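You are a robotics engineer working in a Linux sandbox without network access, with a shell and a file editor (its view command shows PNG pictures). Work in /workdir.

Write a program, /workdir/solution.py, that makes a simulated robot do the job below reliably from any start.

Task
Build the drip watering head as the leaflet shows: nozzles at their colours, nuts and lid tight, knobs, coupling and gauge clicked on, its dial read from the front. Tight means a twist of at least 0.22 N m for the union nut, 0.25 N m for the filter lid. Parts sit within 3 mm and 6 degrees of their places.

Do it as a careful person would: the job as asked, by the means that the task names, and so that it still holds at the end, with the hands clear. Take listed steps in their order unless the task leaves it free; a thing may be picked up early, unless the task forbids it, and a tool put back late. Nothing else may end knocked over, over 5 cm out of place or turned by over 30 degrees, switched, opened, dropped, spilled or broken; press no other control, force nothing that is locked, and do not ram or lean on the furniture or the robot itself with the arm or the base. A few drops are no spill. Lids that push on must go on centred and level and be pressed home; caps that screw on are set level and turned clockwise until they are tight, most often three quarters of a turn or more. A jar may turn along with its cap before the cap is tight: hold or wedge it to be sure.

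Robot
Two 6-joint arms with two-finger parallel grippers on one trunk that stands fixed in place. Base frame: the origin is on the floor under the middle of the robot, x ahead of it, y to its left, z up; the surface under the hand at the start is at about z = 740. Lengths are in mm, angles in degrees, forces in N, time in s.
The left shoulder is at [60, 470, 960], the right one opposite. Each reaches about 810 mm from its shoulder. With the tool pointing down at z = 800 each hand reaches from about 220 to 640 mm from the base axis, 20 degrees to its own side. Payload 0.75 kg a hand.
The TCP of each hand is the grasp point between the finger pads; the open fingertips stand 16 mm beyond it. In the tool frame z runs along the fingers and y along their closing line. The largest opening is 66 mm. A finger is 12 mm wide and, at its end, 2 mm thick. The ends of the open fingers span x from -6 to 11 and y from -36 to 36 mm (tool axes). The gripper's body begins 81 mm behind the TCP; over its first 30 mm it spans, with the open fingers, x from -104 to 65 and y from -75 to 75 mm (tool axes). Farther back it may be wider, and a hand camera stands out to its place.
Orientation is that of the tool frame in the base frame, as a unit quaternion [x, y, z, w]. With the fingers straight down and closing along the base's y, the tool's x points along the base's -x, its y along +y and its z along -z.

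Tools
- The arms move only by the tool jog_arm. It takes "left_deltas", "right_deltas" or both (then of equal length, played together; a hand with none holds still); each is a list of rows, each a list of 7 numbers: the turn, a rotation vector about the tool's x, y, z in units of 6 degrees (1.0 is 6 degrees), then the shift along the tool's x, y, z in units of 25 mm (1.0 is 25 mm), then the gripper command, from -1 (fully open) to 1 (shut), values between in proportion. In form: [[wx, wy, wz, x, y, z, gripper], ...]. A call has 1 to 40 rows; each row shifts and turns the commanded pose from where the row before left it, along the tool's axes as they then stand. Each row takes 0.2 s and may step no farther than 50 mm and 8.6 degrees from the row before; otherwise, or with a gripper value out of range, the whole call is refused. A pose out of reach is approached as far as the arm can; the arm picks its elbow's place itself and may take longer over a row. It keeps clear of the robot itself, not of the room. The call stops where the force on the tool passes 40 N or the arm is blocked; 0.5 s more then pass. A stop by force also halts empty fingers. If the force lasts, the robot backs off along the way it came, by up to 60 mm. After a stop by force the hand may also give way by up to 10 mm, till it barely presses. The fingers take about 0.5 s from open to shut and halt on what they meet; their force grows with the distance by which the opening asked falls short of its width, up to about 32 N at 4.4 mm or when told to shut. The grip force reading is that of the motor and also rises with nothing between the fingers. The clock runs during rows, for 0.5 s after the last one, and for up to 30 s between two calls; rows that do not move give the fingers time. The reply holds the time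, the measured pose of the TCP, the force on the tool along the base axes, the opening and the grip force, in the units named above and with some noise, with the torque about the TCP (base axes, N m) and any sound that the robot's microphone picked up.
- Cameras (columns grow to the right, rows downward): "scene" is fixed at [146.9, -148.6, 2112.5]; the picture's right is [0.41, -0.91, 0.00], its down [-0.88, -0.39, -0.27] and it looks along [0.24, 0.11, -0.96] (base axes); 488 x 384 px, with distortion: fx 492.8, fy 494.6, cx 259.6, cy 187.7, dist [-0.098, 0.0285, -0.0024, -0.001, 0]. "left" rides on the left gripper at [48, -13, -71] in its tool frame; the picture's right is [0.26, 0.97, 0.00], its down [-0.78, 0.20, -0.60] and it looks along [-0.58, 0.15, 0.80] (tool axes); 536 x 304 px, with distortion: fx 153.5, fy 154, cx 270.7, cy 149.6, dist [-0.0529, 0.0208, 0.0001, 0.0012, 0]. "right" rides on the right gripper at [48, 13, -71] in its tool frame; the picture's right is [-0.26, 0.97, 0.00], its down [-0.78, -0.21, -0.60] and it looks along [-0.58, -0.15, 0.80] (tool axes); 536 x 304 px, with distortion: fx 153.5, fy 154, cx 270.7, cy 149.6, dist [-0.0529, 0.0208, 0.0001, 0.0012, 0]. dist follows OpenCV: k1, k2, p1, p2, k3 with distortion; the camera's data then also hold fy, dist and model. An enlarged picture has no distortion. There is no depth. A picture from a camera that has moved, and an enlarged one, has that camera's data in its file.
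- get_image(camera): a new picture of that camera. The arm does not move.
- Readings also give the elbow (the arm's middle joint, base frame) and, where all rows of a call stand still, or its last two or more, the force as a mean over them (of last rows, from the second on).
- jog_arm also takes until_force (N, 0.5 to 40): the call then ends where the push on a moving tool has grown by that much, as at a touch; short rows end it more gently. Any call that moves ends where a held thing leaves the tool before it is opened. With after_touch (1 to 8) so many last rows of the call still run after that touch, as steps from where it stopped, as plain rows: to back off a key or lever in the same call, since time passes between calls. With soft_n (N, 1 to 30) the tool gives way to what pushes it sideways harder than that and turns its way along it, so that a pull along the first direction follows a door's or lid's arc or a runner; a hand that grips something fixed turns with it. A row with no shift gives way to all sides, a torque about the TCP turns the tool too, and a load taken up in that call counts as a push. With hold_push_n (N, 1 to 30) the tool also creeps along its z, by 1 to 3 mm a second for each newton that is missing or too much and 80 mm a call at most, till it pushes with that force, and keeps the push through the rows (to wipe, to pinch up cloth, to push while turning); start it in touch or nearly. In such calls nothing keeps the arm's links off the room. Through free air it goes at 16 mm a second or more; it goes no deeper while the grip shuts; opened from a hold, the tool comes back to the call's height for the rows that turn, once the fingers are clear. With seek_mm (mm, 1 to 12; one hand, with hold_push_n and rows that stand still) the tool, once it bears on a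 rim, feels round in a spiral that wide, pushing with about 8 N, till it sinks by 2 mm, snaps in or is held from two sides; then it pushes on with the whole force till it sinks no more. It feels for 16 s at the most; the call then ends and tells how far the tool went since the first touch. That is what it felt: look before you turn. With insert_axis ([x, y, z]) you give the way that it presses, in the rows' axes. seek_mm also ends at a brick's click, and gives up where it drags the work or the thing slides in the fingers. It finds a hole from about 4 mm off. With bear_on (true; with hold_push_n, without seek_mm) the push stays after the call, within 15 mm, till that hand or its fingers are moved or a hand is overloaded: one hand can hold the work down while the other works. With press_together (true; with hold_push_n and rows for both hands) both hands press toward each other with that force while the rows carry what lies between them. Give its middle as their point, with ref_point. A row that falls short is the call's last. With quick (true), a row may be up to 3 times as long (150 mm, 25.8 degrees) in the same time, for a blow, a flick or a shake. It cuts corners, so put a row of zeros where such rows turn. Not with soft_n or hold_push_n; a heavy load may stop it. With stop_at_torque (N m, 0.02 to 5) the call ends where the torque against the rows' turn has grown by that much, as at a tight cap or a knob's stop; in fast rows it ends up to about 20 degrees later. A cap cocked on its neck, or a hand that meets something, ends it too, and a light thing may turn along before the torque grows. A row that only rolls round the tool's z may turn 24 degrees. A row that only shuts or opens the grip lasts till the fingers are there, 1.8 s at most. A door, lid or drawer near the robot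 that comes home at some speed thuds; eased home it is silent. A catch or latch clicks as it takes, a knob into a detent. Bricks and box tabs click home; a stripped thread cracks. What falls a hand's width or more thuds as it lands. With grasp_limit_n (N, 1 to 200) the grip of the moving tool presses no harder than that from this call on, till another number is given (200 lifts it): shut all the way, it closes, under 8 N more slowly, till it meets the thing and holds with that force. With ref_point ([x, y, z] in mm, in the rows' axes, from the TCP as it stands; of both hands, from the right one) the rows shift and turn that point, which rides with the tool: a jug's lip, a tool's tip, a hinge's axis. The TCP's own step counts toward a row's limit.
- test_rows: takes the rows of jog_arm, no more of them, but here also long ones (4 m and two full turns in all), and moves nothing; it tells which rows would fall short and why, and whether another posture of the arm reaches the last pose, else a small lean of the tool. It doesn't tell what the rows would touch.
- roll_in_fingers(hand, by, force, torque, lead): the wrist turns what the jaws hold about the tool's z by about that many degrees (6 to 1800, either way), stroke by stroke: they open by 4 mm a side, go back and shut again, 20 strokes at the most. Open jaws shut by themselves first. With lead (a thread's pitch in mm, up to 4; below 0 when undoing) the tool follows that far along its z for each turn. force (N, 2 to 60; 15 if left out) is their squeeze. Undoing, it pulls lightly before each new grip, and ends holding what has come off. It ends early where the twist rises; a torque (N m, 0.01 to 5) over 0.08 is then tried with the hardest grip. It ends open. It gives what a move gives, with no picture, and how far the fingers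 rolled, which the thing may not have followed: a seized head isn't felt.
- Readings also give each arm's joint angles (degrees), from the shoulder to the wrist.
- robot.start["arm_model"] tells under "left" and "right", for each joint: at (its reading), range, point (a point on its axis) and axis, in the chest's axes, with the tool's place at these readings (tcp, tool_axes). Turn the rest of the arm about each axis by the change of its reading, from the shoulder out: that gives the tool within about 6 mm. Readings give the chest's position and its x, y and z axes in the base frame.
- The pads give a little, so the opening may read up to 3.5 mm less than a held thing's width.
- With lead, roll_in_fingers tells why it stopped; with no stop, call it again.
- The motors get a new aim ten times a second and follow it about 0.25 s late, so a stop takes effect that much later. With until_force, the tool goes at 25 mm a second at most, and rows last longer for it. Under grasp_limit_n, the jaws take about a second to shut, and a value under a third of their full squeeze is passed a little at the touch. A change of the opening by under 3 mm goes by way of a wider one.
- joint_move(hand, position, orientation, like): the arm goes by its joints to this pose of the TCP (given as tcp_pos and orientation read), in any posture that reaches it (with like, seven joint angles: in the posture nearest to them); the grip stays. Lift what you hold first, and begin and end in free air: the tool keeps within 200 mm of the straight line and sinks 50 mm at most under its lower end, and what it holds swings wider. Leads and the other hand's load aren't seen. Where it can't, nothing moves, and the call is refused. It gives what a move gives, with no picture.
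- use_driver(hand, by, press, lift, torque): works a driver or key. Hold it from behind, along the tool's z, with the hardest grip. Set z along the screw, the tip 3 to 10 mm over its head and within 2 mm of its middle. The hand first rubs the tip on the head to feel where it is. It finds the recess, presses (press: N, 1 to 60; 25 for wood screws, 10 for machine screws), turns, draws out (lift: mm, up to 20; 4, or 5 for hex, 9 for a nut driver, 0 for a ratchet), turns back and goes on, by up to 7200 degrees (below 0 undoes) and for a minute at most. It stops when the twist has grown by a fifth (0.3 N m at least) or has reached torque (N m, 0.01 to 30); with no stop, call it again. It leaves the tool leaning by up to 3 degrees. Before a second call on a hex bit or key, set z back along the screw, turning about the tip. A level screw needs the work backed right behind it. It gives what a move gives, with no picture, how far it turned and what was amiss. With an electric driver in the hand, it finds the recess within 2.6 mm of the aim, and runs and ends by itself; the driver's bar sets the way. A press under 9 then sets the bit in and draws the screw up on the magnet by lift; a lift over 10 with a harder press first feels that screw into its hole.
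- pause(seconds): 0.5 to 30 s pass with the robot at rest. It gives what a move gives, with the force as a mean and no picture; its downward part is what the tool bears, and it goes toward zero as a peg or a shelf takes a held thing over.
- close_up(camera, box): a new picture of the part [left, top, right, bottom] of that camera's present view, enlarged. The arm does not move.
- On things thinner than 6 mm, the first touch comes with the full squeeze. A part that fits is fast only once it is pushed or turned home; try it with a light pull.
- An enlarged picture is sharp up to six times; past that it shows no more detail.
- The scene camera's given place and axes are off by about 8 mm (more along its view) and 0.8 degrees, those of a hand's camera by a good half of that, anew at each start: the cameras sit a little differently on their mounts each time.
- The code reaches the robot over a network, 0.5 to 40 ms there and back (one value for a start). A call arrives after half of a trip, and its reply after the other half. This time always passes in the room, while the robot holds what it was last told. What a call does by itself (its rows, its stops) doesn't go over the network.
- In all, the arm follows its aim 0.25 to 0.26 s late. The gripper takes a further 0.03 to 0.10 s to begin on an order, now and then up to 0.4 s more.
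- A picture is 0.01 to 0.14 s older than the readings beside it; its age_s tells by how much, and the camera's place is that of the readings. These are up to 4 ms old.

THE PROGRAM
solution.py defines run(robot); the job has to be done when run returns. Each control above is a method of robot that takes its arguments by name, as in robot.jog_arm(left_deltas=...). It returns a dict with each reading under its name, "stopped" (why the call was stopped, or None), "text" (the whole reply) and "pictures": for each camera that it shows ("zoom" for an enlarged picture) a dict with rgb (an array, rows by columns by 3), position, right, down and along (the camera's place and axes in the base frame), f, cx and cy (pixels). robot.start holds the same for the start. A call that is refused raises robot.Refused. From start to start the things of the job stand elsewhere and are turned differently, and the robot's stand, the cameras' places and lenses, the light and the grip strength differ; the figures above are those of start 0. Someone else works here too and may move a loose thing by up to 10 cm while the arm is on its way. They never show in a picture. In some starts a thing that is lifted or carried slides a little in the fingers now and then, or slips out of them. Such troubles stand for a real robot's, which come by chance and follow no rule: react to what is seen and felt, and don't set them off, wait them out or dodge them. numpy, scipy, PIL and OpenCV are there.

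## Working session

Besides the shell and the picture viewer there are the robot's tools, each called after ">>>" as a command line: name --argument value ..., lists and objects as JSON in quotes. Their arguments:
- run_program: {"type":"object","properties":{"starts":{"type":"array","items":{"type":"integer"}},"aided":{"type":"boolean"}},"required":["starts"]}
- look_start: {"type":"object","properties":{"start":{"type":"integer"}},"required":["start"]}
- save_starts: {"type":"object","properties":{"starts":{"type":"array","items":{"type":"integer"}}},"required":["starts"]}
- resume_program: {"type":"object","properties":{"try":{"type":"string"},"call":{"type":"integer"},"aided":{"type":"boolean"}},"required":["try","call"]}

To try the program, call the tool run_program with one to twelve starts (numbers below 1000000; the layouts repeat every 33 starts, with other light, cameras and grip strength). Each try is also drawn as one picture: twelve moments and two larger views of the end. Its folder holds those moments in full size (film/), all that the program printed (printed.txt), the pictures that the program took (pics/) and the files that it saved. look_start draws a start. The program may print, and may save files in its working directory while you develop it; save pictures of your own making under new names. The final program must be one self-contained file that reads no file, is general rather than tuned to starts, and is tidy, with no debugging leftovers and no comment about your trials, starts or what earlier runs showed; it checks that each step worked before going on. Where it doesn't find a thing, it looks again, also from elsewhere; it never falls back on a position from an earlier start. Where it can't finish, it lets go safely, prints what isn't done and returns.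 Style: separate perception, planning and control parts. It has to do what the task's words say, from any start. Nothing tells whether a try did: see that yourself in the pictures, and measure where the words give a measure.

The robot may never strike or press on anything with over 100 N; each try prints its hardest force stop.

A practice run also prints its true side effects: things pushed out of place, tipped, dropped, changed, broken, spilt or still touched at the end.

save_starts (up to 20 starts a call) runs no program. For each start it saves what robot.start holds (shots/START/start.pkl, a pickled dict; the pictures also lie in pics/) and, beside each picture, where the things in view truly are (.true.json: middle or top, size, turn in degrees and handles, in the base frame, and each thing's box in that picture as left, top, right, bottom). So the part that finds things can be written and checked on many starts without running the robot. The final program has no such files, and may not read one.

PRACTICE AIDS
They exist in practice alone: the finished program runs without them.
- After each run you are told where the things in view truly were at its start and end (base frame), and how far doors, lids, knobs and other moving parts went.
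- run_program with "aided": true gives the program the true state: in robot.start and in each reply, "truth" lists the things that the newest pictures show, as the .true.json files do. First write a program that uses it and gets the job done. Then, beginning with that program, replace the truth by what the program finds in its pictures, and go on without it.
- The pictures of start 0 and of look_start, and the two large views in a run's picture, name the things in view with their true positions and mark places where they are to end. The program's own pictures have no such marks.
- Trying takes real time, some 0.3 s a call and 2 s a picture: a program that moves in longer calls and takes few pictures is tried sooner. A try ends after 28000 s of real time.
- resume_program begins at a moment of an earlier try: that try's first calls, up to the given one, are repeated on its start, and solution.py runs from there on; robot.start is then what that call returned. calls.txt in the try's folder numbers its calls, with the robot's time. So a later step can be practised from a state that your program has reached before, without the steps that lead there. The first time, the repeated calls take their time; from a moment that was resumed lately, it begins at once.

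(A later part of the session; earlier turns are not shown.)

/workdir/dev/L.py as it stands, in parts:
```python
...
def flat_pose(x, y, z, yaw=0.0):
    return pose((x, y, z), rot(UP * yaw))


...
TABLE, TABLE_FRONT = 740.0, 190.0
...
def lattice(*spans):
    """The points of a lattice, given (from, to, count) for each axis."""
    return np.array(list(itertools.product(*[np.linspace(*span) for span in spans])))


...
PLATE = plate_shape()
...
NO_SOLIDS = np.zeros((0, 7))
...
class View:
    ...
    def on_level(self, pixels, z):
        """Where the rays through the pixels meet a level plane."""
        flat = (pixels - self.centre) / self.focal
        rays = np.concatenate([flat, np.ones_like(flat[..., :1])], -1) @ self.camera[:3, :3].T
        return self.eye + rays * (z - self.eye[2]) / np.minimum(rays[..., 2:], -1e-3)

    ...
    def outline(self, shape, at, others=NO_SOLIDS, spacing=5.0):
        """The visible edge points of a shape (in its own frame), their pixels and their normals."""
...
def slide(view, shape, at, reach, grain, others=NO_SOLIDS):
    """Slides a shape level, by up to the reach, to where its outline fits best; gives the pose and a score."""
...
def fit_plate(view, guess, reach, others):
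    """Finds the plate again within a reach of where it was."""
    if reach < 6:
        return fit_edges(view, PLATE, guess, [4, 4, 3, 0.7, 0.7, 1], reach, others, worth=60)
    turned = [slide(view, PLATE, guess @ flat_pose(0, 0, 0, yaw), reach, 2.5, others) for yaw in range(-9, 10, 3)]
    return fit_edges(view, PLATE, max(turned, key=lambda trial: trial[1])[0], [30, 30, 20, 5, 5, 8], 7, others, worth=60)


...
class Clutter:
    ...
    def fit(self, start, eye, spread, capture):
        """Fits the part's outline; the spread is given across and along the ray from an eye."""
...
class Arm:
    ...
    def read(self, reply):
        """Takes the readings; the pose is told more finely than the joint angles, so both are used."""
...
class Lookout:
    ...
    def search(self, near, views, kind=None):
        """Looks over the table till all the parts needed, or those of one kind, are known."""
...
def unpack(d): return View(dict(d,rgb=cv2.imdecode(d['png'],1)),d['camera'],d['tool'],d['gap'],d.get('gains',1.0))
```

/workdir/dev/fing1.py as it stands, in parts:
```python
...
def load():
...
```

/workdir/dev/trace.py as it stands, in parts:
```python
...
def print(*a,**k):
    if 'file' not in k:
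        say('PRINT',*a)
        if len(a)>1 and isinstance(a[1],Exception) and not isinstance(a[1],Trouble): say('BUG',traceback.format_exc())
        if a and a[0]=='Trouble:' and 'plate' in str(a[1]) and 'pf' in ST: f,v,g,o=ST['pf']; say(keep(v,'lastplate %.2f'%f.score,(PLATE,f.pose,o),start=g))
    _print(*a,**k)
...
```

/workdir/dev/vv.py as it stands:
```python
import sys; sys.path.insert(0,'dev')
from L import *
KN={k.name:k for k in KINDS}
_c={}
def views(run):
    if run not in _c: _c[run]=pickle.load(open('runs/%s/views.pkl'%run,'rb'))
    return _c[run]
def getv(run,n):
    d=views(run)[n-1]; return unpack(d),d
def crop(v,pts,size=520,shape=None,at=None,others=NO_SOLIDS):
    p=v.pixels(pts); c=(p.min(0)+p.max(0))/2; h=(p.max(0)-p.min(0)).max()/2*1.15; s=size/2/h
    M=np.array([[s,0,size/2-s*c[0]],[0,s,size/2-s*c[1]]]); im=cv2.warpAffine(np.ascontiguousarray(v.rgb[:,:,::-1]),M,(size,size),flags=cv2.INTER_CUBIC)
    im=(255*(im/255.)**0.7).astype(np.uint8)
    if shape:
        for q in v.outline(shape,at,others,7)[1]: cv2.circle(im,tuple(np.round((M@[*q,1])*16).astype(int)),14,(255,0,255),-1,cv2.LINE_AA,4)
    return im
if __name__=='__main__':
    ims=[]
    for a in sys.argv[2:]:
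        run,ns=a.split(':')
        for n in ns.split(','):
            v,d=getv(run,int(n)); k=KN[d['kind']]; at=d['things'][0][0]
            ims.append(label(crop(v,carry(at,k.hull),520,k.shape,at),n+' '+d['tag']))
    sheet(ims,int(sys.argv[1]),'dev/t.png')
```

```bash
cd /workdir && for s in 231 237 239 246 249 250 251 252 258 263; do echo "== $s"; grep 'travel off\|PRINT\|turned\|PRESS\|pressed\|lower False\|BUG' runs/037_start$s/log.txt | cut -c1-220; done
```

```text
== 231
 105.6   travel off right [-1.9 -0.2 -9.3  1.2  1.3 -0. ] [ 0.4  0.5 -0.7 -1.1  0.1  0.4]
 475.0  turned 1086 True
 532.8  PRESS None
 558.8  pressed True 84.5(0.2,-0.1)F0/4 83.6(0.6,-0.0)F0/12 83.6(0.7,0.0)F0/12 83.5(1.1,-0.4)F0/12 82.9(1.7,-0.2)F0/14 82.5(2.3,0.3)F3/14 81.9(2.1,0.1)F6/15 78.0(1.1,-0.6)F9/16
1107.9  turned 1100 True
1255.8  turned 1104 True
1415.1  turned 1104 True
== 237
 109.9   travel off right [ 0.6  9.8 -6.   0.7  0.9 -0.2] [ 0.6  0.3 -0.6 -1.1  0.1  0.6]
 512.5  turned 1102 True
 536.9 PRINT Trouble: the fingers closed to 28 mm on the hose coupling
 594.8   lower False 64.5(0.1,0.1) 64.2(-0.2,-1.7)F3/6 63.0(-2.2,-1.7)F6/14 63.0(-2.2,-1.8)F6/11
 608.9   lower False 68.1(-1.4,0.3) 65.9(-0.4,0.4) 63.7(-1.3,1.0) 62.6(-1.0,1.1) 62.0(-0.5,0.8) 62.4(-1.0,0.4)F3/9 62.1(-1.3,0.3)F6/5 57.1(-5.6,0.2)F9/8
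 622.0   lower False 61.0(1.0,1.2) 64.9(2.8,0.9) 63.7(2.5,1.0)
 636.5   lower False 72.1(0.5,-0.1) 72.8(1.3,-0.1) 72.5(0.9,-0.1) 72.5(1.4,-0.2)
 647.0 PRINT Trouble: the right hand cannot reach [384.  97. 843.]
 737.1  PRESS None
 765.7  pressed True 83.0(-1.2,-0.5)F0/4 81.9(-0.9,-0.5)F0/12 81.3(0.9,-0.6)F0/13 81.0(1.2,-0.4)F3/15 80.0(1.7,-1.4)F6/19 76.7(0.4,-1.7)F9/17
1189.1   travel off left [ 8.4  0.7  4.   0.2 -2.3  0.7] [ 0.2  1.  -0.7  0.1  0.4 -0.1]
1383.4  turned 1098 True
1392.2 PRINT Trouble: the union nut is not seen any more
1574.4  turned 1105 True
1601.8   travel off left [ 5.  -0.6  8.5  0.2 -1.3  0.7] [ 0.1  0.2 -0.1 -0.5 -0.2 -0.1]
1743.4  turned 1093 True
== 239
 427.6   travel off right [-6.4  6.5  1.5 -0.  -0.2  0.1] [ 0.1  0.5 -0.1  0.3  0.2 -0.1]
 723.7  turned 1090 True
 745.5 PRINT Trouble: the fingers closed to 28 mm on the hose coupling
1098.3  PRESS None
1120.0  pressed False 57.7(0.4,-1.1)F0/3 57.7(-0.7,1.0)F0/5 54.3(0.2,0.3)F0/4 51.9(0.6,0.2)F0/9 51.8(0.6,0.2)F3/8
1156.9   lower False 58.7(0.5,-0.2) 56.4(-0.3,0.1) 56.2(-0.2,0.3) 56.1(-0.2,0.3)F3/5
1250.2   lower False 56.5(0.2,0.8) 55.3(1.9,0.3) 55.3(2.0,0.4) 55.5(1.3,0.4)F3/4
1409.6  turned 1111 True
1571.9  turned 1107 True
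1737.0  turned 1098 True
== 246
 318.1  PRESS -26.02050438755697
 342.2  pressed False 72.2(2.1,-0.6)F0/7 70.5(1.6,-0.3)F0/8 68.7(1.3,0.6)F0/6 68.2(1.7,0.3)F0/9 67.0(1.5,0.5)F3/12
 353.4   travel off right [-7.1  9.1  0.1  0.   0.2  0.3] [ 0.6  1.7 -0.4 -0.6  0.3  0.2]
 392.9   lower False 80.7(-0.4,-1.1) 80.6(-0.5,-1.0) 80.4(-0.7,-1.1) 80.4(-0.5,-1.1)
 518.8  turned 1087 True
 621.8  PRESS None
 647.7  pressed False 104.3(2.9,-9.4)F0/32 104.2(5.4,-10.4)F0/32 104.4(4.9,-10.5)F0/29 104.7(3.5,-10.2)F0/28 103.9(5.4,-13.2)F0/38
 656.5 PRINT Trouble: the hose coupling is not seen in its place
 738.8   travel off right [-9.7 15.3 -1.8  0.5  1.   0.3] [ 0.8  1.6 -0.4 -1.3  0.1  0.6]
1342.0  turned 1089 True
1483.1  turned 1103 True
1518.8   lower False 95.0(-0.1,0.4) 85.3(0.1,0.7) 77.5(0.5,0.7) 68.2(0.2,0.9) 61.1(-0.1,0.9) 60.8(1.1,0.5) 59.2(0.1,1.4)F3/7 59.1(-0.5,1.4)F3/2
1656.1  turned 1194 True
== 249
  55.2   travel off right [  1.1   1.2 -10.4   0.8   1.1   0.2] [ 0.4 -0.3  0.  -0.9 -0.2  0.3]
 131.0   travel off left [ 2.1  8.  -7.7  0.7  0.8  0.3] [ 0.1 -0.  -0.7  1.   0.2 -0.3]
 131.0   travel off right [-6.6  6.6  0.4 -0.6  0.5  0.1] [ 0.2  0.5  0.3  0.  -0.4 -0.4]
 306.3 PRINT Trouble: the fingers closed to 0 mm on the filter gasket
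 516.1  turned 1142 True
 566.9  PRESS None
 595.8  pressed True 84.8(-0.2,-0.2)F0/4 84.2(-0.1,-0.1)F0/3 83.9(0.6,-0.8)F0/8 83.9(0.8,-0.9)F0/9 83.0(1.6,-2.2)F0/12 82.2(1.1,-1.0)F3/13 81.6(0.8,-0.7)F6/14 77.8(0.5,-0.3)F9/12
 609.5   travel off right [-2.1  1.  -8.9 -0.3  0.5  0.4] [ 0.  -0.1  0.2 -0.5  0.   0.2]
 639.4   lower False 60.2(1.1,-0.6) 58.8(1.3,-0.6) 58.9(1.4,-0.6) 58.9(1.5,-0.6) 58.9(2.6,-0.3) 58.9(2.7,-0.3)
1210.8  turned 1096 True
1224.7   travel off left [-5.3 -1.6 -8.9  0.1  1.  -0.2] [ 0.2  1.  -1.7 -0.8  0.7  0.1]
1291.8 PRINT Trouble: the fingers closed to 32 mm on the union nut
1339.3 PRINT Trouble: the fingers closed to 32 mm on the union nut
1482.1  turned 1169 True
1495.6   travel off left [-4.  -4.8 -7.1 -0.2  0.9 -0.6] [ 0.2  0.7 -1.5 -1.2  0.8  0.5]
1643.2  turned 1132 True
== 250
 127.5   travel off right [ -0.2   1.1 -10.5   0.6   0.8  -0.1] [ 0.2  0.2 -0.3 -0.8  0.   0.1]
 169.6 PRINT Trouble: stopped in row 6 (left hand): the held thing left the tool; the commanded pose is now the measured one
 215.8 PRINT Trouble: stopped in row 6 (left hand): the held thing left the tool; the commanded pose is now the measured one
 264.1 PRINT Trouble: stopped in row 6 (left hand): the held thing left the tool; the commanded pose is now the measured one
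 310.5 PRINT Trouble: stopped in row 6 (left hand): the held thing left the tool; the commanded pose is now the measured one
 406.3 PRINT Trouble: stopped in row 6 (left hand): the held thing left the tool; the commanded pose is now the measured one
 735.3  turned 1110 True
 793.8  PRESS None
 821.5  pressed True 86.2(-1.2,-0.3)F0/5 84.6(-1.3,-0.1)F0/8 83.5(-0.8,0.4)F0/4 82.9(0.7,-0.4)F0/9 82.5(1.0,-1.0)F3/13 82.3(1.0,-0.9)F6/14 79.0(0.1,1.0)F9/11
 866.1   lower False 61.9(2.6,-1.1) 58.5(1.4,-1.6) 58.6(2.3,-1.2) 58.6(2.4,-1.2)F3/6 58.6(1.6,-1.6)F6/13 58.5(1.4,-1.6)F6/18
1041.9 PRINT Trouble: stopped in row 4 (left hand): the held thing left the tool; the commanded pose is now the measured one
1172.2   travel off left [ 8.   4.6  2.8  1.1 -1.   0.8] [ 0.1 -0.5  1.  -0.1 -0.5  0.1]
1303.1   lower False 57.3(0.5,1.5) 57.3(0.5,1.4) 57.2(0.4,1.4)F3/17
1500.7  turned 1449 True
1671.7  turned 1109 True
1819.8  turned 1094 True
== 251
  98.5   travel off right [-0.9  8.4 -8.9  0.7  1.2 -0.1] [ 0.5  0.6 -1.1 -1.1  0.1  0.4]
 321.3  PRESS -43.98599764347414
 344.0  pressed False 69.9(0.6,0.3)F0/4 68.2(0.6,0.3)F0/10 67.3(1.2,1.1)F0/15 67.1(1.2,1.2)F3/12
 344.0  PRESS -40.67606908510147
 359.7  pressed False 72.2(0.5,-1.5)F0/5 68.7(0.6,-2.1)F0/8 67.6(1.0,-1.6)F0/12 66.7(1.3,-1.0)F3/15
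 518.4  turned 1101 True
 529.4   travel off right [-4.9  7.1 -3.5  0.3  0.7  0.8] [-0.3  0.4 -0.3 -1.3  0.1  0.7]
1267.6  turned 1112 True
1418.2  turned 1098 True
1579.9  turned 1109 True
== 252
 299.0 PRINT Trouble: stopped in row 4 (right hand): the held thing left the tool; the commanded pose is now the measured one
 399.1   lower False 79.8(1.3,2.0) 81.4(1.6,1.3) 79.2(0.9,1.0) 78.9(0.6,1.1) 78.3(-0.5,1.3)F3/5
 525.5  turned 1091 True
 604.4 PRINT Trouble: stopped in row 8 (right hand): the held thing left the tool; the commanded pose is now the measured one
 911.3   travel off left [ 6.9 -0.   6.3 -0.  -2.2  1.1] [ 0.1  0.3  0.4 -0.3  0.   0.4]
 996.9   lower False 57.0(-0.9,-0.8) 55.3(0.7,-0.3) 55.3(0.8,-0.3) 55.0(0.7,0.8)F3/7
1006.7   lower False 57.5(-0.1,0.5) 55.7(-0.1,0.2) 55.5(0.5,0.2) 55.1(0.4,0.3)F3/6
1197.2  turned 1096 True
1346.2  turned 1114 True
1512.4  turned 1107 True
== 258
 333.5  PRESS -104.80731643811764
 358.2  pressed False 77.3(1.3,-0.8)F0/10 77.0(1.4,-0.8)F0/9 76.8(1.4,-0.8)F0/9 76.6(1.4,-0.8)F0/8 74.6(1.8,0.0)F0/7 66.7(0.5,-0.4)F3/10
 514.4  turned 1086 True
 570.2  PRESS None
 598.8  pressed True 84.2(0.2,0.0)F0/4 83.3(1.2,-0.1)F0/10 83.2(1.2,-0.2)F0/1 83.0(1.5,-0.0)F0/9 82.3(2.5,0.7)F0/12 81.9(2.6,0.8)F3/14 81.3(2.4,0.4)F6/16 77.4(1.2,-0.4)F9/15
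 971.5   lower False 56.0(0.9,0.4) 55.6(1.7,0.7) 54.6(0.3,-0.5)F3/5 54.4(1.4,0.3)F3/1
 977.8   lower False 56.2(-0.4,0.2) 56.1(0.5,-0.3) 55.5(0.2,-0.2)F3/5
1191.6  turned 1096 True
1350.4  turned 1103 True
1524.2  turned 1115 True
== 263
 158.9   travel off left [ 1.   2.6 -9.   1.   0.3 -0.1] [-0.1 -0.  -0.6  1.1  0.  -0.3]
 212.8   travel off left [-1.3  3.7 -8.7  1.4  0.3 -0.2] [-0.2 -0.  -0.8  1.2 -0.1 -0.4]
 461.3  turned 1108 True
 485.2 PRINT Trouble: the fingers closed to 28 mm on the hose coupling
 511.1 PRINT Trouble: the fingers closed to 28 mm on the hose coupling
 575.3  PRESS None
 605.0  pressed True 86.8(-0.2,-0.5)F0/4 83.8(-0.6,-0.3)F0/6 83.8(-0.6,-0.3)F0/1 83.4(-0.2,-0.6)F0/14 83.2(-0.3,-0.4)F0/9 83.0(-0.0,-0.2)F3/11 82.4(0.5,-0.2)F6/14 78.6(0.0,-0.4)F9/14
 697.4   travel off left [ 3.6 -2.   9.2 -0.8 -0.4 -0.2] [ 0.4 -0.1  0.8  1.1 -0.7 -0.3]
 736.3   travel off left [ 4.  -1.2  9.2 -0.7 -1.   0.3] [ 0.4  0.1 -0.2  0.9  0.  -0.4]
 754.4   travel off left [ -2.3   3.7 -11.9   1.   -0.2  -0.1] [ 0.1 -0.3 -0.7  1.1  0.2 -0.2]
 838.8   travel off left [-5.   2.1 -7.4  0.7  0.1 -0.4] [ 0.1 -0.  -1.   1.2  0.5 -0.3]
 855.4   travel off left [ 6.9 -0.6  5.9 -0.5 -0.8  0.6] [ 0.6 -0.1 -0.3  1.   0.  -0.4]
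 881.5   travel off left [-4.   3.2 -8.2  1.1  0.  -0.3] [ 0.3 -0.  -0.8  1.1  0.3 -0. ]
 905.4   travel off left [ 4.3 -2.4  9.8 -0.8 -0.6  0.1] [ 0.5 -0.1 -0.4  1.1  0.1 -0.2]
 981.7   travel off left [ 5.4 -1.   7.7 -0.6 -1.1  0.4] [ 0.4 -0.  -0.5  1.   0.3 -0.4]
1004.4   travel off left [ -2.5   3.8 -10.6   1.3  -0.3   0.1] [ 0.  -0.  -1.   1.1  0.3 -0.2]
1027.1   travel off left [ 5.9 -0.3  9.4 -0.8 -0.7  0.2] [ 0.5  0.4 -0.7  0.9  0.2  0.1]
1181.4  turned 1107 True
1190.0 PRINT Trouble: the union nut is not seen any more
1240.9   travel off left [-3.3  1.8 -8.2  0.8 -0.3 -0.1] [ 0.1  0.4 -1.6  1.2  0.8 -0.3]
1373.5  turned 1105 True
1574.6  turned 1096 True
```

```bash
cd /workdir && export OMP_NUM_THREADS=1 OPENBLAS_NUM_THREADS=1 && cat > dev/f2.py <<'EOF'
from vv import *
import glob
def find_plate2(view, others=NO_SOLIDS, grain=3.5, top=30, n=4):
    centres = view.on_level(lattice((0.2, 0.8, 6), (0.25, 0.75, 3)) * view.size, TABLE)
    guesses = [slide(view, PLATE, flat_pose(*centre, yaw), 45, grain, others) for centre in centres for yaw in range(0, 360, 9)]
    guesses = [slide(view, PLATE, at, 15, grain, others) for at, _ in sorted(guesses, key=lambda guess: -guess[1])[:top]]
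    guesses.sort(key=lambda guess: -guess[1] * len(view.outline(PLATE, guess[0], others)[0]) ** 0.5)
    fits = [fit_plate(view, at, 15, others) for at, _ in guesses[:n]]
    return max(fits, key=lambda fit: fit.score * min(1, fit.points / 250))
for d in sorted(glob.glob('runs/03[2-7]_start*'))[int(sys.argv[1])::2]:
    try: V=pickle.load(open(d+'/views.pkl','rb'))
    except Exception: continue
    F=[(i,x) for i,x in enumerate(V) if x['tag'].startswith('find')]; F=F[:2]+F[2:][-1:]; out=[]; t=time.time()
    for i,x in F:
        v=unpack(x); f=find_plate2(v); out.append('%d:%s→%.2f'%(i+1,x['tag'][5:],f.score)+('!!' if f.score<.72 else ''))
    print(d,*out,'%.1fs'%((time.time()-t)/max(len(F),1)),flush=True)
EOF
python3 dev/f2.py 0 > /tmp/a.txt & python3 dev/f2.py 1 > /tmp/b.txt; wait; cat /tmp/a.txt /tmp/b.txt
```

```text
runs/032_start101 1:0.87→0.87 31:0.85→0.86 36:0.85→0.85 3.3s
runs/032_start122 1:0.88→0.87 35:0.88→0.86 62:0.87→0.86 3.3s
runs/032_start139 1:0.89→0.88 32:0.87→0.87 37:0.84→0.83 3.3s
runs/032_start151 1:0.27→0.83 2:0.31→0.46!! 688:0.83→0.66!! 3.3s
runs/032_start162 1:0.86→0.85 36:0.88→0.88 137:0.81→0.64!! 3.4s
runs/033_start200 1:0.88→0.88 34:0.87→0.86 63:0.84→0.83 3.6s
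runs/033_start202 1:0.83→0.84 31:0.87→0.87 60:0.85→0.85 3.5s
runs/033_start205 1:0.88→0.88 62:0.84→0.84 93:0.82→0.82 3.3s
runs/033_start208 1:0.83→0.82 32:0.84→0.84 65:0.81→0.80 3.3s
runs/033_start211 1:0.88→0.89 34:0.89→0.88 65:0.83→0.83 3.5s
runs/034_start220 1:0.81→0.81 23:0.83→0.83 223:0.00→0.57!! 3.7s
runs/034_start222 1:0.83→0.81 38:0.85→0.85 189:0.81→0.62!! 3.4s
runs/034_start224 1:0.88→0.88 31:0.89→0.88 218:0.87→0.65!! 3.5s
runs/034_start226 1:0.87→0.86 40:0.85→0.83 183:0.83→0.71!! 3.5s
runs/034_start228 1:0.89→0.89 40:0.89→0.87 222:0.88→0.66!! 3.3s
runs/037_start231 1:0.85→0.85 34:0.84→0.84 39:0.85→0.83 3.4s
runs/037_start239 1:0.79→0.78 68:0.89→0.89 135:0.85→0.80 3.4s
runs/037_start247 1:0.00→0.79 2:0.00→0.85 84:0.00→0.31!! 3.5s
runs/037_start249 1:0.88→0.87 34:0.87→0.86 229:0.00→0.40!! 3.5s
runs/037_start251 1:0.82→0.81 29:0.84→0.83 34:0.82→0.82 3.5s
runs/037_start258 1:0.88→0.87 35:0.89→0.89 40:0.88→0.87 3.3s
runs/032_start107 1:0.81→0.80 28:0.89→0.88 211:0.89→0.65!! 3.4s
runs/032_start135 1:0.89→0.88 66:0.88→0.87 109:0.87→0.81 3.4s
runs/032_start146 1:0.82→0.83 32:0.84→0.84 51:0.82→0.81 3.3s
runs/032_start157 1:0.82→0.81 67:0.80→0.80 184:0.77→0.59!! 3.4s
runs/032_start166 1:0.80→0.80 36:0.79→0.79 3.3s
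runs/033_start201 1:0.83→0.81 34:0.80→0.81 65:0.81→0.80 3.3s
runs/033_start203 1:0.87→0.87 67:0.88→0.88 105:0.84→0.84 3.5s
runs/033_start207 1:0.83→0.83 29:0.87→0.86 59:0.85→0.85 3.4s
runs/033_start209 1:0.21→0.85 2:0.17→0.32!! 55:0.82→0.81 3.2s
runs/033_start212 1:0.83→0.83 64:0.83→0.82 89:0.82→0.82 3.3s
runs/034_start221 1:0.88→0.87 40:0.87→0.87 238:0.84→0.65!! 3.5s
runs/034_start223 1:0.82→0.83 32:0.00→0.81 178:0.00→0.58!! 3.4s
runs/034_start225 1:0.88→0.87 66:0.87→0.87 584:0.86→0.63!! 3.4s
runs/034_start227 1:0.84→0.84 31:0.87→0.87 1138:0.82→0.78 3.4s
runs/034_start229 1:0.85→0.84 61:0.85→0.85 341:0.76→0.59!! 3.4s
runs/037_start237 1:0.85→0.84 41:0.85→0.86 225:0.78→0.57!! 3.3s
runs/037_start246 1:0.85→0.84 34:0.83→0.83 116:0.78→0.71!! 3.3s
runs/037_start248 1:0.25→0.86 2:0.24→0.87 84:0.00→0.26!! 3.4s
runs/037_start250 1:0.00→0.83 2:0.34→0.46!! 159:0.76→0.59!! 3.3s
runs/037_start252 1:0.82→0.82 32:0.83→0.84 97:0.79→0.70!! 3.4s
runs/037_start263 1:0.81→0.80 30:0.83→0.82 199:0.79→0.55!! 3.5s
```

```bash
cd /workdir && grep -B9 'closed to 28' runs/037_start*/log.txt | cut -c14-200; sed -n '/===== hose/,/===== press/p' runs/037_start246/log.txt | cut -c1-260
```

```text
t237/log.txt- 512.5  turned 1102 True
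t237/log.txt- 512.5   plate 0.81 504 d [ 0.2  0.7 -0.3  0.   0.1  0.2]  v79
t237/log.txt- 512.5   SEATED True True 0.90 108 [-0.4  0.1 -0.6  0.4  0.3]  v80
t237/log.txt- 512.5 ===== hose coupling -78 call 322 real 602
t237/log.txt- 512.5  approach hose coupling [ 517. -295.  773.] right pitch 30 cost 5.0 to [382.  94. 789.]
t237/log.txt- 523.8   part hose coupling 0.75 at [ 517.1 -295.4  745.9] tilt 0 d [ 0.3 -0.  -0.2] v81
t237/log.txt- 525.8   part hose coupling 0.82 at [ 517.4 -295.1  746.3] tilt 0 d [0.3 0.3 0.4] v82
t237/log.txt- 535.0   sunk [ 0.9 -0.5 -1.5 -0.  -0.2  0.1]
t237/log.txt- 535.9   closed 28.0 33.0
t237/log.txt: 536.9 PRINT Trouble: the fingers closed to 28 mm on the hose coupling

t239/log.txt- 723.7  turned 1090 True
t239/log.txt- 723.7   plate 0.78 522 d [-0.4 -0.3  1.4 -0.3  0.7 -0.1]  v130
t239/log.txt- 723.7   SEATED True True 0.92 103 [-0.3 -0.1 -0.9 -0.1  0.3]  v131
t239/log.txt- 723.7 ===== hose coupling -78 call 447 real 804
t239/log.txt- 723.7  approach hose coupling [ 539. -369.  777.] right pitch 10 cost 0.4 to [378.  21. 789.]
t239/log.txt- 733.8   part hose coupling 0.86 at [ 536.8 -369.   746.5] tilt 0 d [-1.9  0.5 -4. ] v132
t239/log.txt- 735.8   part hose coupling 0.88 at [ 536.7 -368.9  747. ] tilt 0 d [-0.1  0.1  0.5] v133
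t239/log.txt- 743.6   sunk [-1.4 -0.2 -2.8  0.   0.2 -0.3]
t239/log.txt- 744.5   closed 28.2 33.2
t239/log.txt: 745.5 PRINT Trouble: the fingers closed to 28 mm on the hose coupling

t263/log.txt- 461.3   plate 0.79 509 d [-0.4 -0.7  0.6 -0.2  0.3 -0.3]  v68
t263/log.txt- 461.3   SEATED True True 0.94 103 [-0.5  0.1 -1.  -0.2  0.5]  v69
t263/log.txt- 461.3 ===== hose coupling -78 call 282 real 566
t263/log.txt- 461.3  approach hose coupling [ 519. -315.  774.] right pitch 20 cost 1.8 to [375.  68. 789.]
t263/log.txt- 471.8   part hose coupling 0.84 at [ 518.7 -315.5  746.5] tilt 0 d [-0.3 -0.9 -1.5] v70
t263/log.txt- 473.9   part hose coupling 0.87 at [ 519.  -315.5  747.1] tilt 0 d [0.3 0.1 0.6] v71
t263/log.txt- 478.6   settle [-1.2 -0.2 -2.1  0.5  0.2  0.5]
t263/log.txt- 483.2   sunk [-0.3  1.4 -1.6  0.1  0.1  0.3]
t263/log.txt- 484.2   closed 28.0 33.5
t263/log.txt: 485.2 PRINT Trouble: the fingers closed to 28 mm on the hose coupling
t263/log.txt- 485.2 RECOVER call 297 
t263/log.txt- 485.2    right [ 518. -316.  786.] 28.0 v72
t263/log.txt- 495.9 find_plate 0.83 606 [313. -13. 740.] v73
t263/log.txt- 495.9 ===== hose coupling -78 call 305 real 595
t263/log.txt- 495.9  approach hose coupling [ 519. -315.  774.] right pitch 20 cost 1.8 to [376.  68. 789.]
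t263/log.txt- 500.6   part hose coupling 0.84 at [ 519.  -315.6  746.8] tilt 0 d [ 0.  -0.1 -0.3] v74
t263/log.txt- 502.6   part hose coupling 0.86 at [ 519.5 -315.1  747.4] tilt 0 d [0.4 0.5 0.6] v75
t263/log.txt- 509.2   sunk [ 0.1  1.4 -1.8  0.2  0.1  0.2]
t263/log.txt- 510.1   closed 28.0 32.8
t263/log.txt: 511.1 PRINT Trouble: the fingers closed to 28 mm on the hose coupling
 518.8 ===== hose coupling -78 call 333 real 634
 518.8  drag [ 5.   49.04  0.  ] Mark(x=np.float64(325.000515393982), y=np.float64(40.96433648320897), z=740.0, yaw=np.float64(0.5847350271345201))
 525.2   plate 0.83 421 d [-0.4  0.8  0.3 -0.3  0.2 -0.1] fresh v86
 525.2   plate 0.83 518 d [-0.9 -1.9  0.7 -0.2  0.2  0.2]  v87
 532.3   sunk [-0.3  0.6 -1.  -0.   0.  -0.1]
 532.3   settle [-0.6 -0.6 -1.2  0.4  0.2 -0.1]
 537.8   sunk [ 0.6  0.9 -0.2  0.3 -0.1 -0.2]
 541.0    pull [(array([404., 117., 789.]), 27.9, [12.9, -17.2, -12.9]), (array([249.,  -5., 790.]), 25.8, [-10.2, -27.0, 8.8])]
 542.6    pull [(array([405., 137., 790.]), 27.5, [12.5, -14.9, -10.4]), (array([251.,  16., 788.]), 25.8, [-10.5, -27.1, 7.4])]
 544.1    pull [(array([406., 153., 790.]), 27.5, [11.4, -15.4, -7.5]), (array([253.,  33., 787.]), 25.8, [-9.1, -26.9, 4.4])]
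 545.2    pull [(array([406., 153., 790.]), 27.5, [-4.5, -0.7, 9.8]), (array([251.,  35., 787.]), 25.8, [-1.4, -5.4, -13.8])]
 551.2  dragged Mark(x=np.float64(328.10712783879), y=np.float64(89.99453820084985), z=740.0, yaw=np.float64(0.6976373944331836))
 558.6 find_plate 0.00 0 [0. 0. 0.] v88
 561.3   plate 0.83 637 d [-0.5 -0.7 -0.  -0.1  0.1 -0.1]  v89
 561.3 gains left [0.96 1.   1.06] 1
 569.0   plate 0.87 681 d [-0.3 -0.3 -0.  -0.1  0.1 -0. ]  v90
 569.0 gains right [0.98 1.   1.07] 1
 569.0  approach hose coupling [ 552. -214.  776.] right pitch 30 cost 4.5 to [248. 152. 789.]
 573.1   part hose coupling 0.89 at [ 552.7 -213.4  746.5] tilt 0 d [ 1.2  0.5 -3.4] v91
 575.1   part hose coupling 0.93 at [ 552.8 -213.6  747. ] tilt 0 d [ 0.1 -0.2  0.5] v92
 579.8   sunk [-1.  -1.  -1.  -0.3 -0.1  0.1]
 580.8   closed 23.5 33.0
 583.9   held 0.80 158 change [-3.3  0.4  2.3 -0.4 -0.5  0.3] gap 23.5 v93
 583.9  insert -78
 590.8   held 0.72 165 change [-0.  -0.   0.1 -0.   0.1  0. ] gap 23.5 v94
 590.8   plate 0.75 523 d [-0.9 -1.9  0.4 -0.7  0.1 -0. ] fresh v95
 592.7   held 0.78 165 change [ 0.  -0.1  0.   0.1  0.1 -0. ] gap 23.5 v96
 592.7   plate 0.79 424 d [ 0.3 -0.3  0.2 -0.1  0.   0.4]  v97
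 602.0   lower True 68.4(-0.4,0.3) 62.7(-1.7,0.2) 61.6(-0.5,0.1) 61.4(-0.2,0.1) 61.1(-0.4,-0.0)F3/15 60.1(-2.8,-0.2)F6/6 54.3(-4.7,-0.3)F6/13
 606.4   plate 0.81 436 d [-0.6 -0.7  0.7 -0.7  0.2 -0.3]  v98
 606.4   SEATED False True 0.78 129 [-0.1  0.4  8.9 12.3 -2.4]  v99
 614.9   plate 0.85 267 d [-0.1 -0.2 -0.1 -0.1  0.1 -0.1]  v100
 614.9   SEATED False True 0.52 132 [-0.6 -0.6  8.4 -2.3 -3.8]  v101
 617.6   plate 0.82 405 d [-0.8  0.1 -0.3 -0.   0.6 -0. ]  v102
 617.6   SEATED False True 0.50 142 [-3.7  0.5 10.7  0.7 -2.8]  v103
 621.8   plate 0.77 412 d [-0.5  0.4  0.3  0.4 -0.1  0.1]  v104
 621.8   SEATED True True 0.54 129 [-0.3  1.4  5.7  3.2  1.6]  v105
 621.8  PRESS None
 624.9   plate 0.85 258 d [-0.4 -0.3 -0.2 -0.2  0.3 -0. ] fresh v106
 631.6   settle [-0.8  0.3 -1.5  0.1 -0.1 -0. ]
 640.7   sunk [ 4.1 -9.9 21.9 -2.8 -1.4  0. ]
 647.7  pressed False 104.3(2.9,-9.4)F0/32 104.2(5.4,-10.4)F0/32 104.4(4.9,-10.5)F0/29 104.7(3.5,-10.2)F0/28 103.9(5.4,-13.2)F0/38
 647.7   plate 0.84 307 d [-0.4 -0.5 -0.1 -0.2  0.3 -0.1]  v107
 647.7   SEATED False True 0.45 112 [ 0.7  1.1 -2.  -1.  -7.9]  v108
 649.4   plate 0.84 273 d [-0.6 -0.3 -0.1 -0.2  0.4 -0.1]  v109
 649.4   SEATED False True 0.42 100 [-0.6 -0.7 -9.1 -3.9 -2.5]  v110
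 652.4   plate 0.79 415 d [-1.2 -0.1 -0.4  0.1  0.6  0. ]  v111
 652.4   SEATED False True 0.42 128 [-3.6  0.9 -4.2 -0.5 -1.1]  v112
 656.5   plate 0.80 424 d [-1.4  0.5  0.   0.4 -0.1  0. ]  v113
 656.5   SEATED False True 0.47 124 [ 0.2 -0.   2.3 -9.8 -1.9]  v114
 656.5 PRINT Trouble: the hose coupling is not seen in its place
 656.5 RECOVER call 419 
 656.5    left [253. 149. 894.] 52.4 v115
 663.2 find_plate 0.78 619 [328.  90. 740.] v116
 663.2 ===== hose coupling -78 call 426 real 790
 666.4   fallen? hose coupling [[248, 154, 794]] v117
 672.2   FALLEN 0.61 357 [249. 142. 819.] tilt 22 v118
 672.2  approach hose coupling [249. 142. 819.] left pitch 10 cost 0.5 to [248. 153. 789.]
 678.9   part hose coupling 0.77 at [247.5 151.6 795.4] tilt 22 d [-0.4 -0.6  0.6] v119
 680.7   part hose coupling 0.89 at [247.5 151.8 795.6] tilt 22 d [0.  0.2 0.1] v120
 683.1   settle [-0.4  0.6 -1.3  0.1 -0.2 -0.1]
 689.2   sunk [ 0.1 -1.6  0.9 -0.2 -0.1  0.1]
 690.2   closed 23.5 32.9
 693.3   held 0.88 199 change [-0.9  0.3 -0.   0.1 -2.5 -0. ] gap 23.5 v121
 693.3  insert -78
 695.8   held 0.84 164 change [ 0.1  0.  -0.1 -0.1 -0.   0. ] gap 23.5 v122
 695.8   plate 0.83 229 d [-0.4 -1.4 -1.5  0.1 -0.4 -0.3] fresh v123
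 697.9   held 0.85 164 change [ 0.   0.  -0.  -0.1 -0.   0. ] gap 23.5 v124
 697.9   plate 0.89 215 d [-0.9 -0.   0.8 -0.2 -0.2  0. ]  v125
 725.3    ! jog_arm  ['heard: snap']
 725.3   lower True 65.5(-0.3,0.2) 61.9(-1.8,0.1) 60.8(-1.0,0.6) 58.7(-0.2,0.5) 56.6(0.1,0.5) 54.5(-0.2,0.6) 53.4(-0.2,0.6) 52.3(0.0,0.4) 50.8(0.0,0.5) 50.6(0.0,0.5) 50.6(0.0,0.5)F3/2 50.2(-0.1,0.5)F6/8 49.3(-0.3,0.4)F9/11 49.1(-0.2,0.4)F9/13 48.1(-0.2,0.3)F12
 729.5   plate 0.84 305 d [ 0.3  0.1  0.4 -0.  -0.1 -0. ]  v126
 729.5   SEATED True True 0.89 101 [-0.1 -0.   0.2 -2.2 -1.4]  v127
 729.5 ===== pressure gauge 78 call 481 real 877
```

```bash
cd /workdir && export OMP_NUM_THREADS=1 OPENBLAS_NUM_THREADS=1 && cat > dev/s4.py <<'EOF'
import glob,re,sys,numpy as np
name=sys.argv[1]
for f in sorted(glob.glob('runs/0[3-9]*_start*/log.txt')):
    L=open(f).read().split('\n'); cur=None
    for l in L:
        m=re.search(r'approach (\w+ \w+) \[(.*?)\] (\w+) pitch (-?\d+) cost (\S+) to \[(.*?)\]',l)
        if m or '=====' in l:
            if cur and len(cur)>1: print(*cur)
            cur=None
        if m and m[1]==name:
            to=np.array(m[6].split(),float); r=np.hypot(to[0]-60,to[1]-(470 if m[3]=='left' else -470)); cur=['%s %s p%s r%.0f'%(f[5:-8],m[3][0],m[4],r)]
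        if cur:
            if 'sunk' in l and len(cur)==1: cur.append('dz'+l.split('[')[1].split()[2])
            if 'closed' in l: cur.append('g'+l.split()[2])
            if 'snap' in l: cur.append('SNAP')
            if 'put_down' in l: cur.append('staged')
            if ' lower ' in l: s=l.split(); cur.append(s[2][0]+':'+s[-1])
            if 'PRESS' in l: cur.append('press')
            if 'PRINT' in l: cur.append('TROUBLE')
EOF
python3 dev/s4.py 'hose coupling' | sort -k3,3 -k4,4
```

```text
034_start228 r p-50 r385 dz-2.6 g23.8 staged
037_start251 r p0 r366 dz-0.9 g23.6 staged
037_start251 r p0 r389 dz-2.2 g23.6 staged
033_start207 r p0 r400 dz-0.9 g23.6
034_start226 r p0 r455 dz-0.7 g23.6 staged
033_start212 r p0 r466 dz-0.2 g23.6
033_start202 r p0 r473 dz-0.4 g23.7
034_start223 r p0 r479 dz-0.5 g23.8 SNAP T:42.9(-1.2,-0.6)F15/17
034_start223 r p0 r479 dz-2. g23.8 TROUBLE
032_start157 r p0 r481 dz-0.7 g23.5 SNAP T:43.5(-0.9,0.3)F18/19
034_start220 r p0 r532 dz0.5 g23.7 SNAP T:44.3(-0.8,0.9)F15/19
037_start246 l p10 r369 dz0.9 g23.5 SNAP T:44.8(-0.9,0.3)F18/21
034_start226 l p10 r456 dz-1.8 g23.6 SNAP T:44.7(-2.4,-0.5)F21/22
034_start226 l p10 r457 dz0.1 g23.8 TROUBLE
037_start250 r p10 r572 dz-0.5 g23.8 T:47.2(-1.6,0.2)F24/25 press SNAP
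032_start107 r p10 r584 dz0.9 g23.6 SNAP T:44.1(-2.3,-0.5)F21/26
037_start239 r p10 r585 dz-2.8 g28.2 gTrouble: TROUBLE
037_start239 r p10 r587 dz-0.9 g23.6 SNAP T:46.1(-0.6,0.3)F15/17
032_start146 r p10 r592 dz-0. g23.8 SNAP T:44.7(-2.4,0.1)F18/19
032_start166 r p10 r593 dz-0.7 g23.8 SNAP T:44.6(-1.5,0.2)F18/23
033_start205 r p15 r593 dz-0.4 g23.6
037_start249 r p15 r601 dz-0.6 g23.8 T:49.0(-3.1,-2.1)F24/28 press SNAP
037_start263 r p20 r623 dz-1.6 g28.0 gTrouble: TROUBLE
037_start263 r p20 r624 dz-1.8 g28.0 gTrouble: TROUBLE
037_start263 r p20 r624 dz0.1 g23.8 T:48.0(-3.3,0.3)F24/25 press SNAP
031_start133 r p20 r630 dz-1.5 g24.1 T:47.6(-2.9,0.9)F24/27 press SNAP
032_start139 r p25 r637 dz-0.9 g23.6 T:48.2(-3.9,0.7)F24/29 press press SNAP
037_start251 l p30 r466 dz0.5 g23.6 SNAP T:43.5(-1.4,0.2)F12/19
037_start237 r p30 r649 dz-1.5 g28.0 gTrouble: TROUBLE
037_start246 r p30 r650 dz-1. g23.5 T:54.3(-4.7,-0.3)F6/13 press TROUBLE
037_start237 r p30 r654 dz-0.1 g23.4 T:48.5(-4.3,-0.1)F24/23 press SNAP
037_start237 r p30 r654 dz0.3 g23.8 F:63.0(-2.2,-1.8)F6/11 F:57.1(-5.6,0.2)F9/8 F:63.7(2.5,1.0) F:72.5(1.4,-0.2) TROUBLE staged
034_start224 r p30 r661 dz0.2 g23.7 F:53.6(-4.6,0.2)F12/7 TROUBLE staged
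034_start221 r p30 r663 dz-0.6 g23.8 T:47.5(-4.0,-0.1)F24/25 press SNAP
034_start221 r p30 r663 dz-1.4 g23.4 F:48.7(-4.6,-0.0)F24/28 F:63.4(-3.9,3.1)F6/22 F:65.9(0.6,-0.9) F:48.0(-4.9,-0.5)F21/22 TROUBLE TROUBLE
034_start224 r p30 r663 dz0.2 g23.7 T:48.7(-2.9,0.4)F21/33 press SNAP
032_start122 r p30 r664 dz-0.9 g24.0 T:47.8(-4.2,-0.3)F24/31 press SNAP
034_start222 r p30 r665 dz-0.4 g24.0 T:47.4(-4.0,0.2)F24/19 press SNAP
032_start101 r p30 r667 dz-1.4 g23.4 SNAP T:50.1(-1.6,0.2)F9/13
034_start229 r p30 r667 dz-1.1 g23.5 T:46.6(-3.6,0.4)F24/25 SNAP
037_start231 r p30 r668 dz-1.7 g23.4 T:47.6(-4.5,1.1)F18/26 press SNAP
034_start225 r p30 r670 dz-0.2 g23.8 F:65.8(2.9,-0.2) F:56.2(-4.6,-0.1)F6/19 TROUBLE staged
034_start225 r p30 r670 dz-0.3 g23.5 F:46.0(-5.8,-0.1)F21/27 SNAP T:45.6(-3.0,-0.3)F18/16
037_start252 r p30 r670 dz0.5 g23.7 SNAP T:45.9(-1.7,-0.0)F12/15
032_start135 r p30 r671 dz-0.3 g23.6 T:48.9(-3.7,0.7)F24/24 press SNAP
037_start258 r p30 r671 dz-0.7 g23.6 T:48.5(-4.3,-0.1)F21/17 press SNAP
032_start135 r p30 r672 TROUBLE
034_start227 r p30 r673 dz-0.3 g23.7 F:53.3(-4.4,-0.9)F9/8 TROUBLE staged
034_start227 r p30 r676 dz0.3 g23.7 T:48.6(-3.5,-1.3)F21/24 press SNAP
034_start228 r p30 r678 dz-0. g23.8 TROUBLE
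034_start228 r p30 r679 dz-0.1 g23.8 T:48.4(-3.4,1.0)F24/26 press SNAP
032_start162 r p30 r686 dz-1. g23.5 T:48.9(-2.7,0.9)F18/19 press press SNAP
031_start115 r p5 r556 dz-0.1 g23.9 SNAP T:43.5(-3.4,-0.0)F18/17
032_start151 r p5 r557 dz-3.5 g28.9 gTrouble: TROUBLE
032_start151 r p5 r557 dz0.1 g23.6 F:64.0(-0.5,-2.4)F9/15 SNAP T:46.5(-0.4,0.9)F12/19
031_start111 r p5 r559 dz-0.7 g23.8 SNAP T:43.6(-0.7,0.7)F12/13
033_start200 r p5 r560 dz0.4 g23.8
```

```bash
cd /workdir && export OMP_NUM_THREADS=1 OPENBLAS_NUM_THREADS=1 && python3 dev/s4.py 'pressure gauge' | sort -k4,4 | cut -c1-170; python3 dev/s4.py 'valve knob' | sort -k4,4 | awk '{r=substr($4,2)+0} r>600 || /TROUBLE|press|F:/' | cut -c1-170
```

```text
034_start220 r p10 r406 dz-0. g42.6 SNAP T:46.0(-1.1,0.7)
032_start157 r p20 r414 dz-3.8 g42.5 staged
034_start223 r p20 r414 dz-0.7 g42.5 staged
031_start133 r p35 r415 dz-0.6 g42.5 staged
032_start166 r p35 r415 dz0. g42.7 staged
037_start246 r p30 r455 dz-0.2 g42.8 staged
037_start246 l p10 r464 dz-0.8 g42.5 SNAP T:46.4(-0.9,-0.9)F9/7
032_start107 r p10 r465 dz0.4 g42.6 SNAP T:46.1(-0.2,1.1)F12/10
037_start239 r p10 r467 dz2.4 g42.5 SNAP T:46.4(-0.8,0.5)F6/9
032_start146 r p15 r468 dz0.5 g42.6 SNAP T:45.7(0.2,-0.5)
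031_start111 r p0 r472 dz-1.2 g42.4 SNAP T:46.2(-1.7,0.5)F6/8
037_start263 r p10 r499 dz0.1 g42.5 SNAP T:45.5(-0.7,0.8)F3/7
033_start201 r p25 r506 dz-3.4 g42.4
032_start139 r p25 r512 dz0.2 g42.7 SNAP T:45.5(-1.0,-0.3)
033_start203 r p20 r527 dz-0.1 g42.2
034_start229 r p15 r528 dz-1.6 g42.6 SNAP T:45.9(-0.8,0.6)F9/1
032_start101 r p20 r530 dz0.3 g42.7 SNAP T:45.8(-2.8,-0.1)F9/9
034_start229 r p20 r530 dz-1. g42.3 TROUBLE
032_start135 r p25 r531 dz-0.4 g42.6 SNAP T:45.9(0.4,0.4)F3/12
037_start231 r p15 r533 dz-0.9 g42.5 SNAP T:46.3(-1.2,0.6)F3/3
037_start237 r p5 r533 dz0.5 g42.3 SNAP T:45.7(-0.7,0.7)
034_start221 r p20 r541 dz-0. g42.2 SNAP T:46.4(-0.9,1.0)F3/7
034_start224 r p25 r541 dz-0.6 g42.3 TROUBLE
034_start225 r p20 r541 dz-2.5 g42.6 SNAP T:46.9(-0.9,-0.5)
037_start258 r p20 r541 dz-0.1 g42.7 SNAP T:46.8(-1.2,-0.2)F3/5
032_start122 r p20 r542 dz1.4 g42.7 SNAP T:46.1(-0.5,0.5)
034_start224 r p15 r542 dz-1. g42.0 SNAP T:46.6(-0.9,0.9)F3/3
034_start222 r p20 r545 dz-2.9 g42.4 SNAP T:45.6(-1.0,1.0)F9/12
037_start252 r p15 r548 dz0.1 g42.2 SNAP T:46.3(-1.0,0.8)F6/13
034_start228 r p20 r549 dz-1.4 g42.6 SNAP T:46.5(-1.3,0.8)F6/3
037_start252 r p20 r550 dz-3.2 g42.9 TROUBLE
037_start251 r p20 r551 dz-0.6 g42.4 SNAP T:46.6(-0.4,0.5)
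032_start166 r p0 r552 dz-0.5 g42.7 SNAP T:46.0(-1.1,0.0)F9/9
032_start162 r p20 r555 dz-3.2 g42.5 SNAP T:46.1(-0.7,1.0)F3/7
034_start227 r p30 r556 dz0.3 g42.2 TROUBLE
034_start226 r p25 r570 dz-1.7 g42.8 SNAP T:46.0(-0.7,1.0)F6/9
031_start133 r p5 r574 dz-1.7 g42.9 SNAP T:44.8(-0.5,0.2)F6/20
034_start223 r p15 r612 dz-1.9 g42.5 SNAP T:46.2(-0.4,0.1)F6/3 SNAP
032_start157 r p15 r615 dz-1.7 g42.2 SNAP T:45.8(-1.4,-0.1)F6/12
032_start151 r p20 r621 dz-0.7 g42.3 SNAP T:45.9(-1.3,0.3)
033_start208 r p30 r628 dz-0.5 g42.5
037_start250 r p25 r635 dz-0.4 g42.9 F:58.5(1.4,-1.6)F6/18 SNAP T:46.7(-1.7,0.4)F3/8
031_start115 r p30 r647 dz-2. g42.6 SNAP T:46.2(-0.7,0.3)
033_start211 r p30 r650 dz-0.8 g42.8
037_start249 r p30 r668 dz-2.5 g42.6 F:58.9(2.7,-0.3) SNAP T:47.5(-0.7,0.4)
034_start226 l p140 r313 TROUBLE
034_start227 l p40 r390 dz4.9 g23.0 gTrouble: TROUBLE
034_start226 l p15 r407 dz-0.9 g26.6 TROUBLE
034_start228 l p20 r427 TROUBLE
034_start228 l p20 r429 dz-0. g27.1 TROUBLE
034_start222 l p15 r438 TROUBLE
032_start122 l p15 r439 dz-3.9 g26.2 F:55.5(-0.6,-0.2)F9/11 SNAP T:46.8(0.5,-0.1)
034_start221 l p15 r439 dz-4.4 g25.7 SNAP T:46.8(0.3,-0.6)F3/9 press SNAP
034_start222 l p15 r441 dz-4. g25.6 TROUBLE
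034_start224 l p20 r441 dz-3. g26.4 TROUBLE
034_start229 l p20 r442 TROUBLE
034_start227 l p0 r456 dz8.4 TROUBLE
034_start227 l p0 r456 dz8.4 TROUBLE
034_start227 l p0 r457 dz8.2 TROUBLE
034_start227 l p0 r524 dz8.2 g25.0 F:65.9(0.8,1.1) F:65.6(1.0,0.9) F:66.0(0.2,1.3) F:57.9(3.1,9.7) SNAP T:47.4(0.0,-0.7)F18/24 press SNAP press TROUBLE
034_start227 l p0 r525 dz8.3 TROUBLE
032_start166 l p25 r546 dz0. g26.5 F:55.9(-1.1,0.2)F9/6 SNAP T:47.9(-0.7,0.3)F3/7
032_start151 l p15 r550 dz-4.6 g25.6 T:52.3(0.0,-0.7)F24/26 press SNAP
032_start151 l p25 r550 dz-0.1 g27.0 T:35.1(-24.6,3.4)F21/26 TROUBLE
037_start237 l p15 r603 dz-3.3 g26.2 SNAP T:47.1(0.8,-0.4)
037_start263 l p20 r617 dz-0.6 g26.5 SNAP T:46.9(-0.0,-0.1)F15/14
034_start220 l p30 r619 dz-1.9 g26.5 TROUBLE
034_start220 l p25 r621 dz-3.1 g26.5 SNAP T:48.5(0.1,0.0)F3/9
032_start107 l p30 r659 dz-1.8 g26.6 SNAP T:47.6(-2.4,0.5)F18/19
037_start239 l p30 r662 dz-0.5 g26.4 SNAP T:48.1(0.4,0.0)
```

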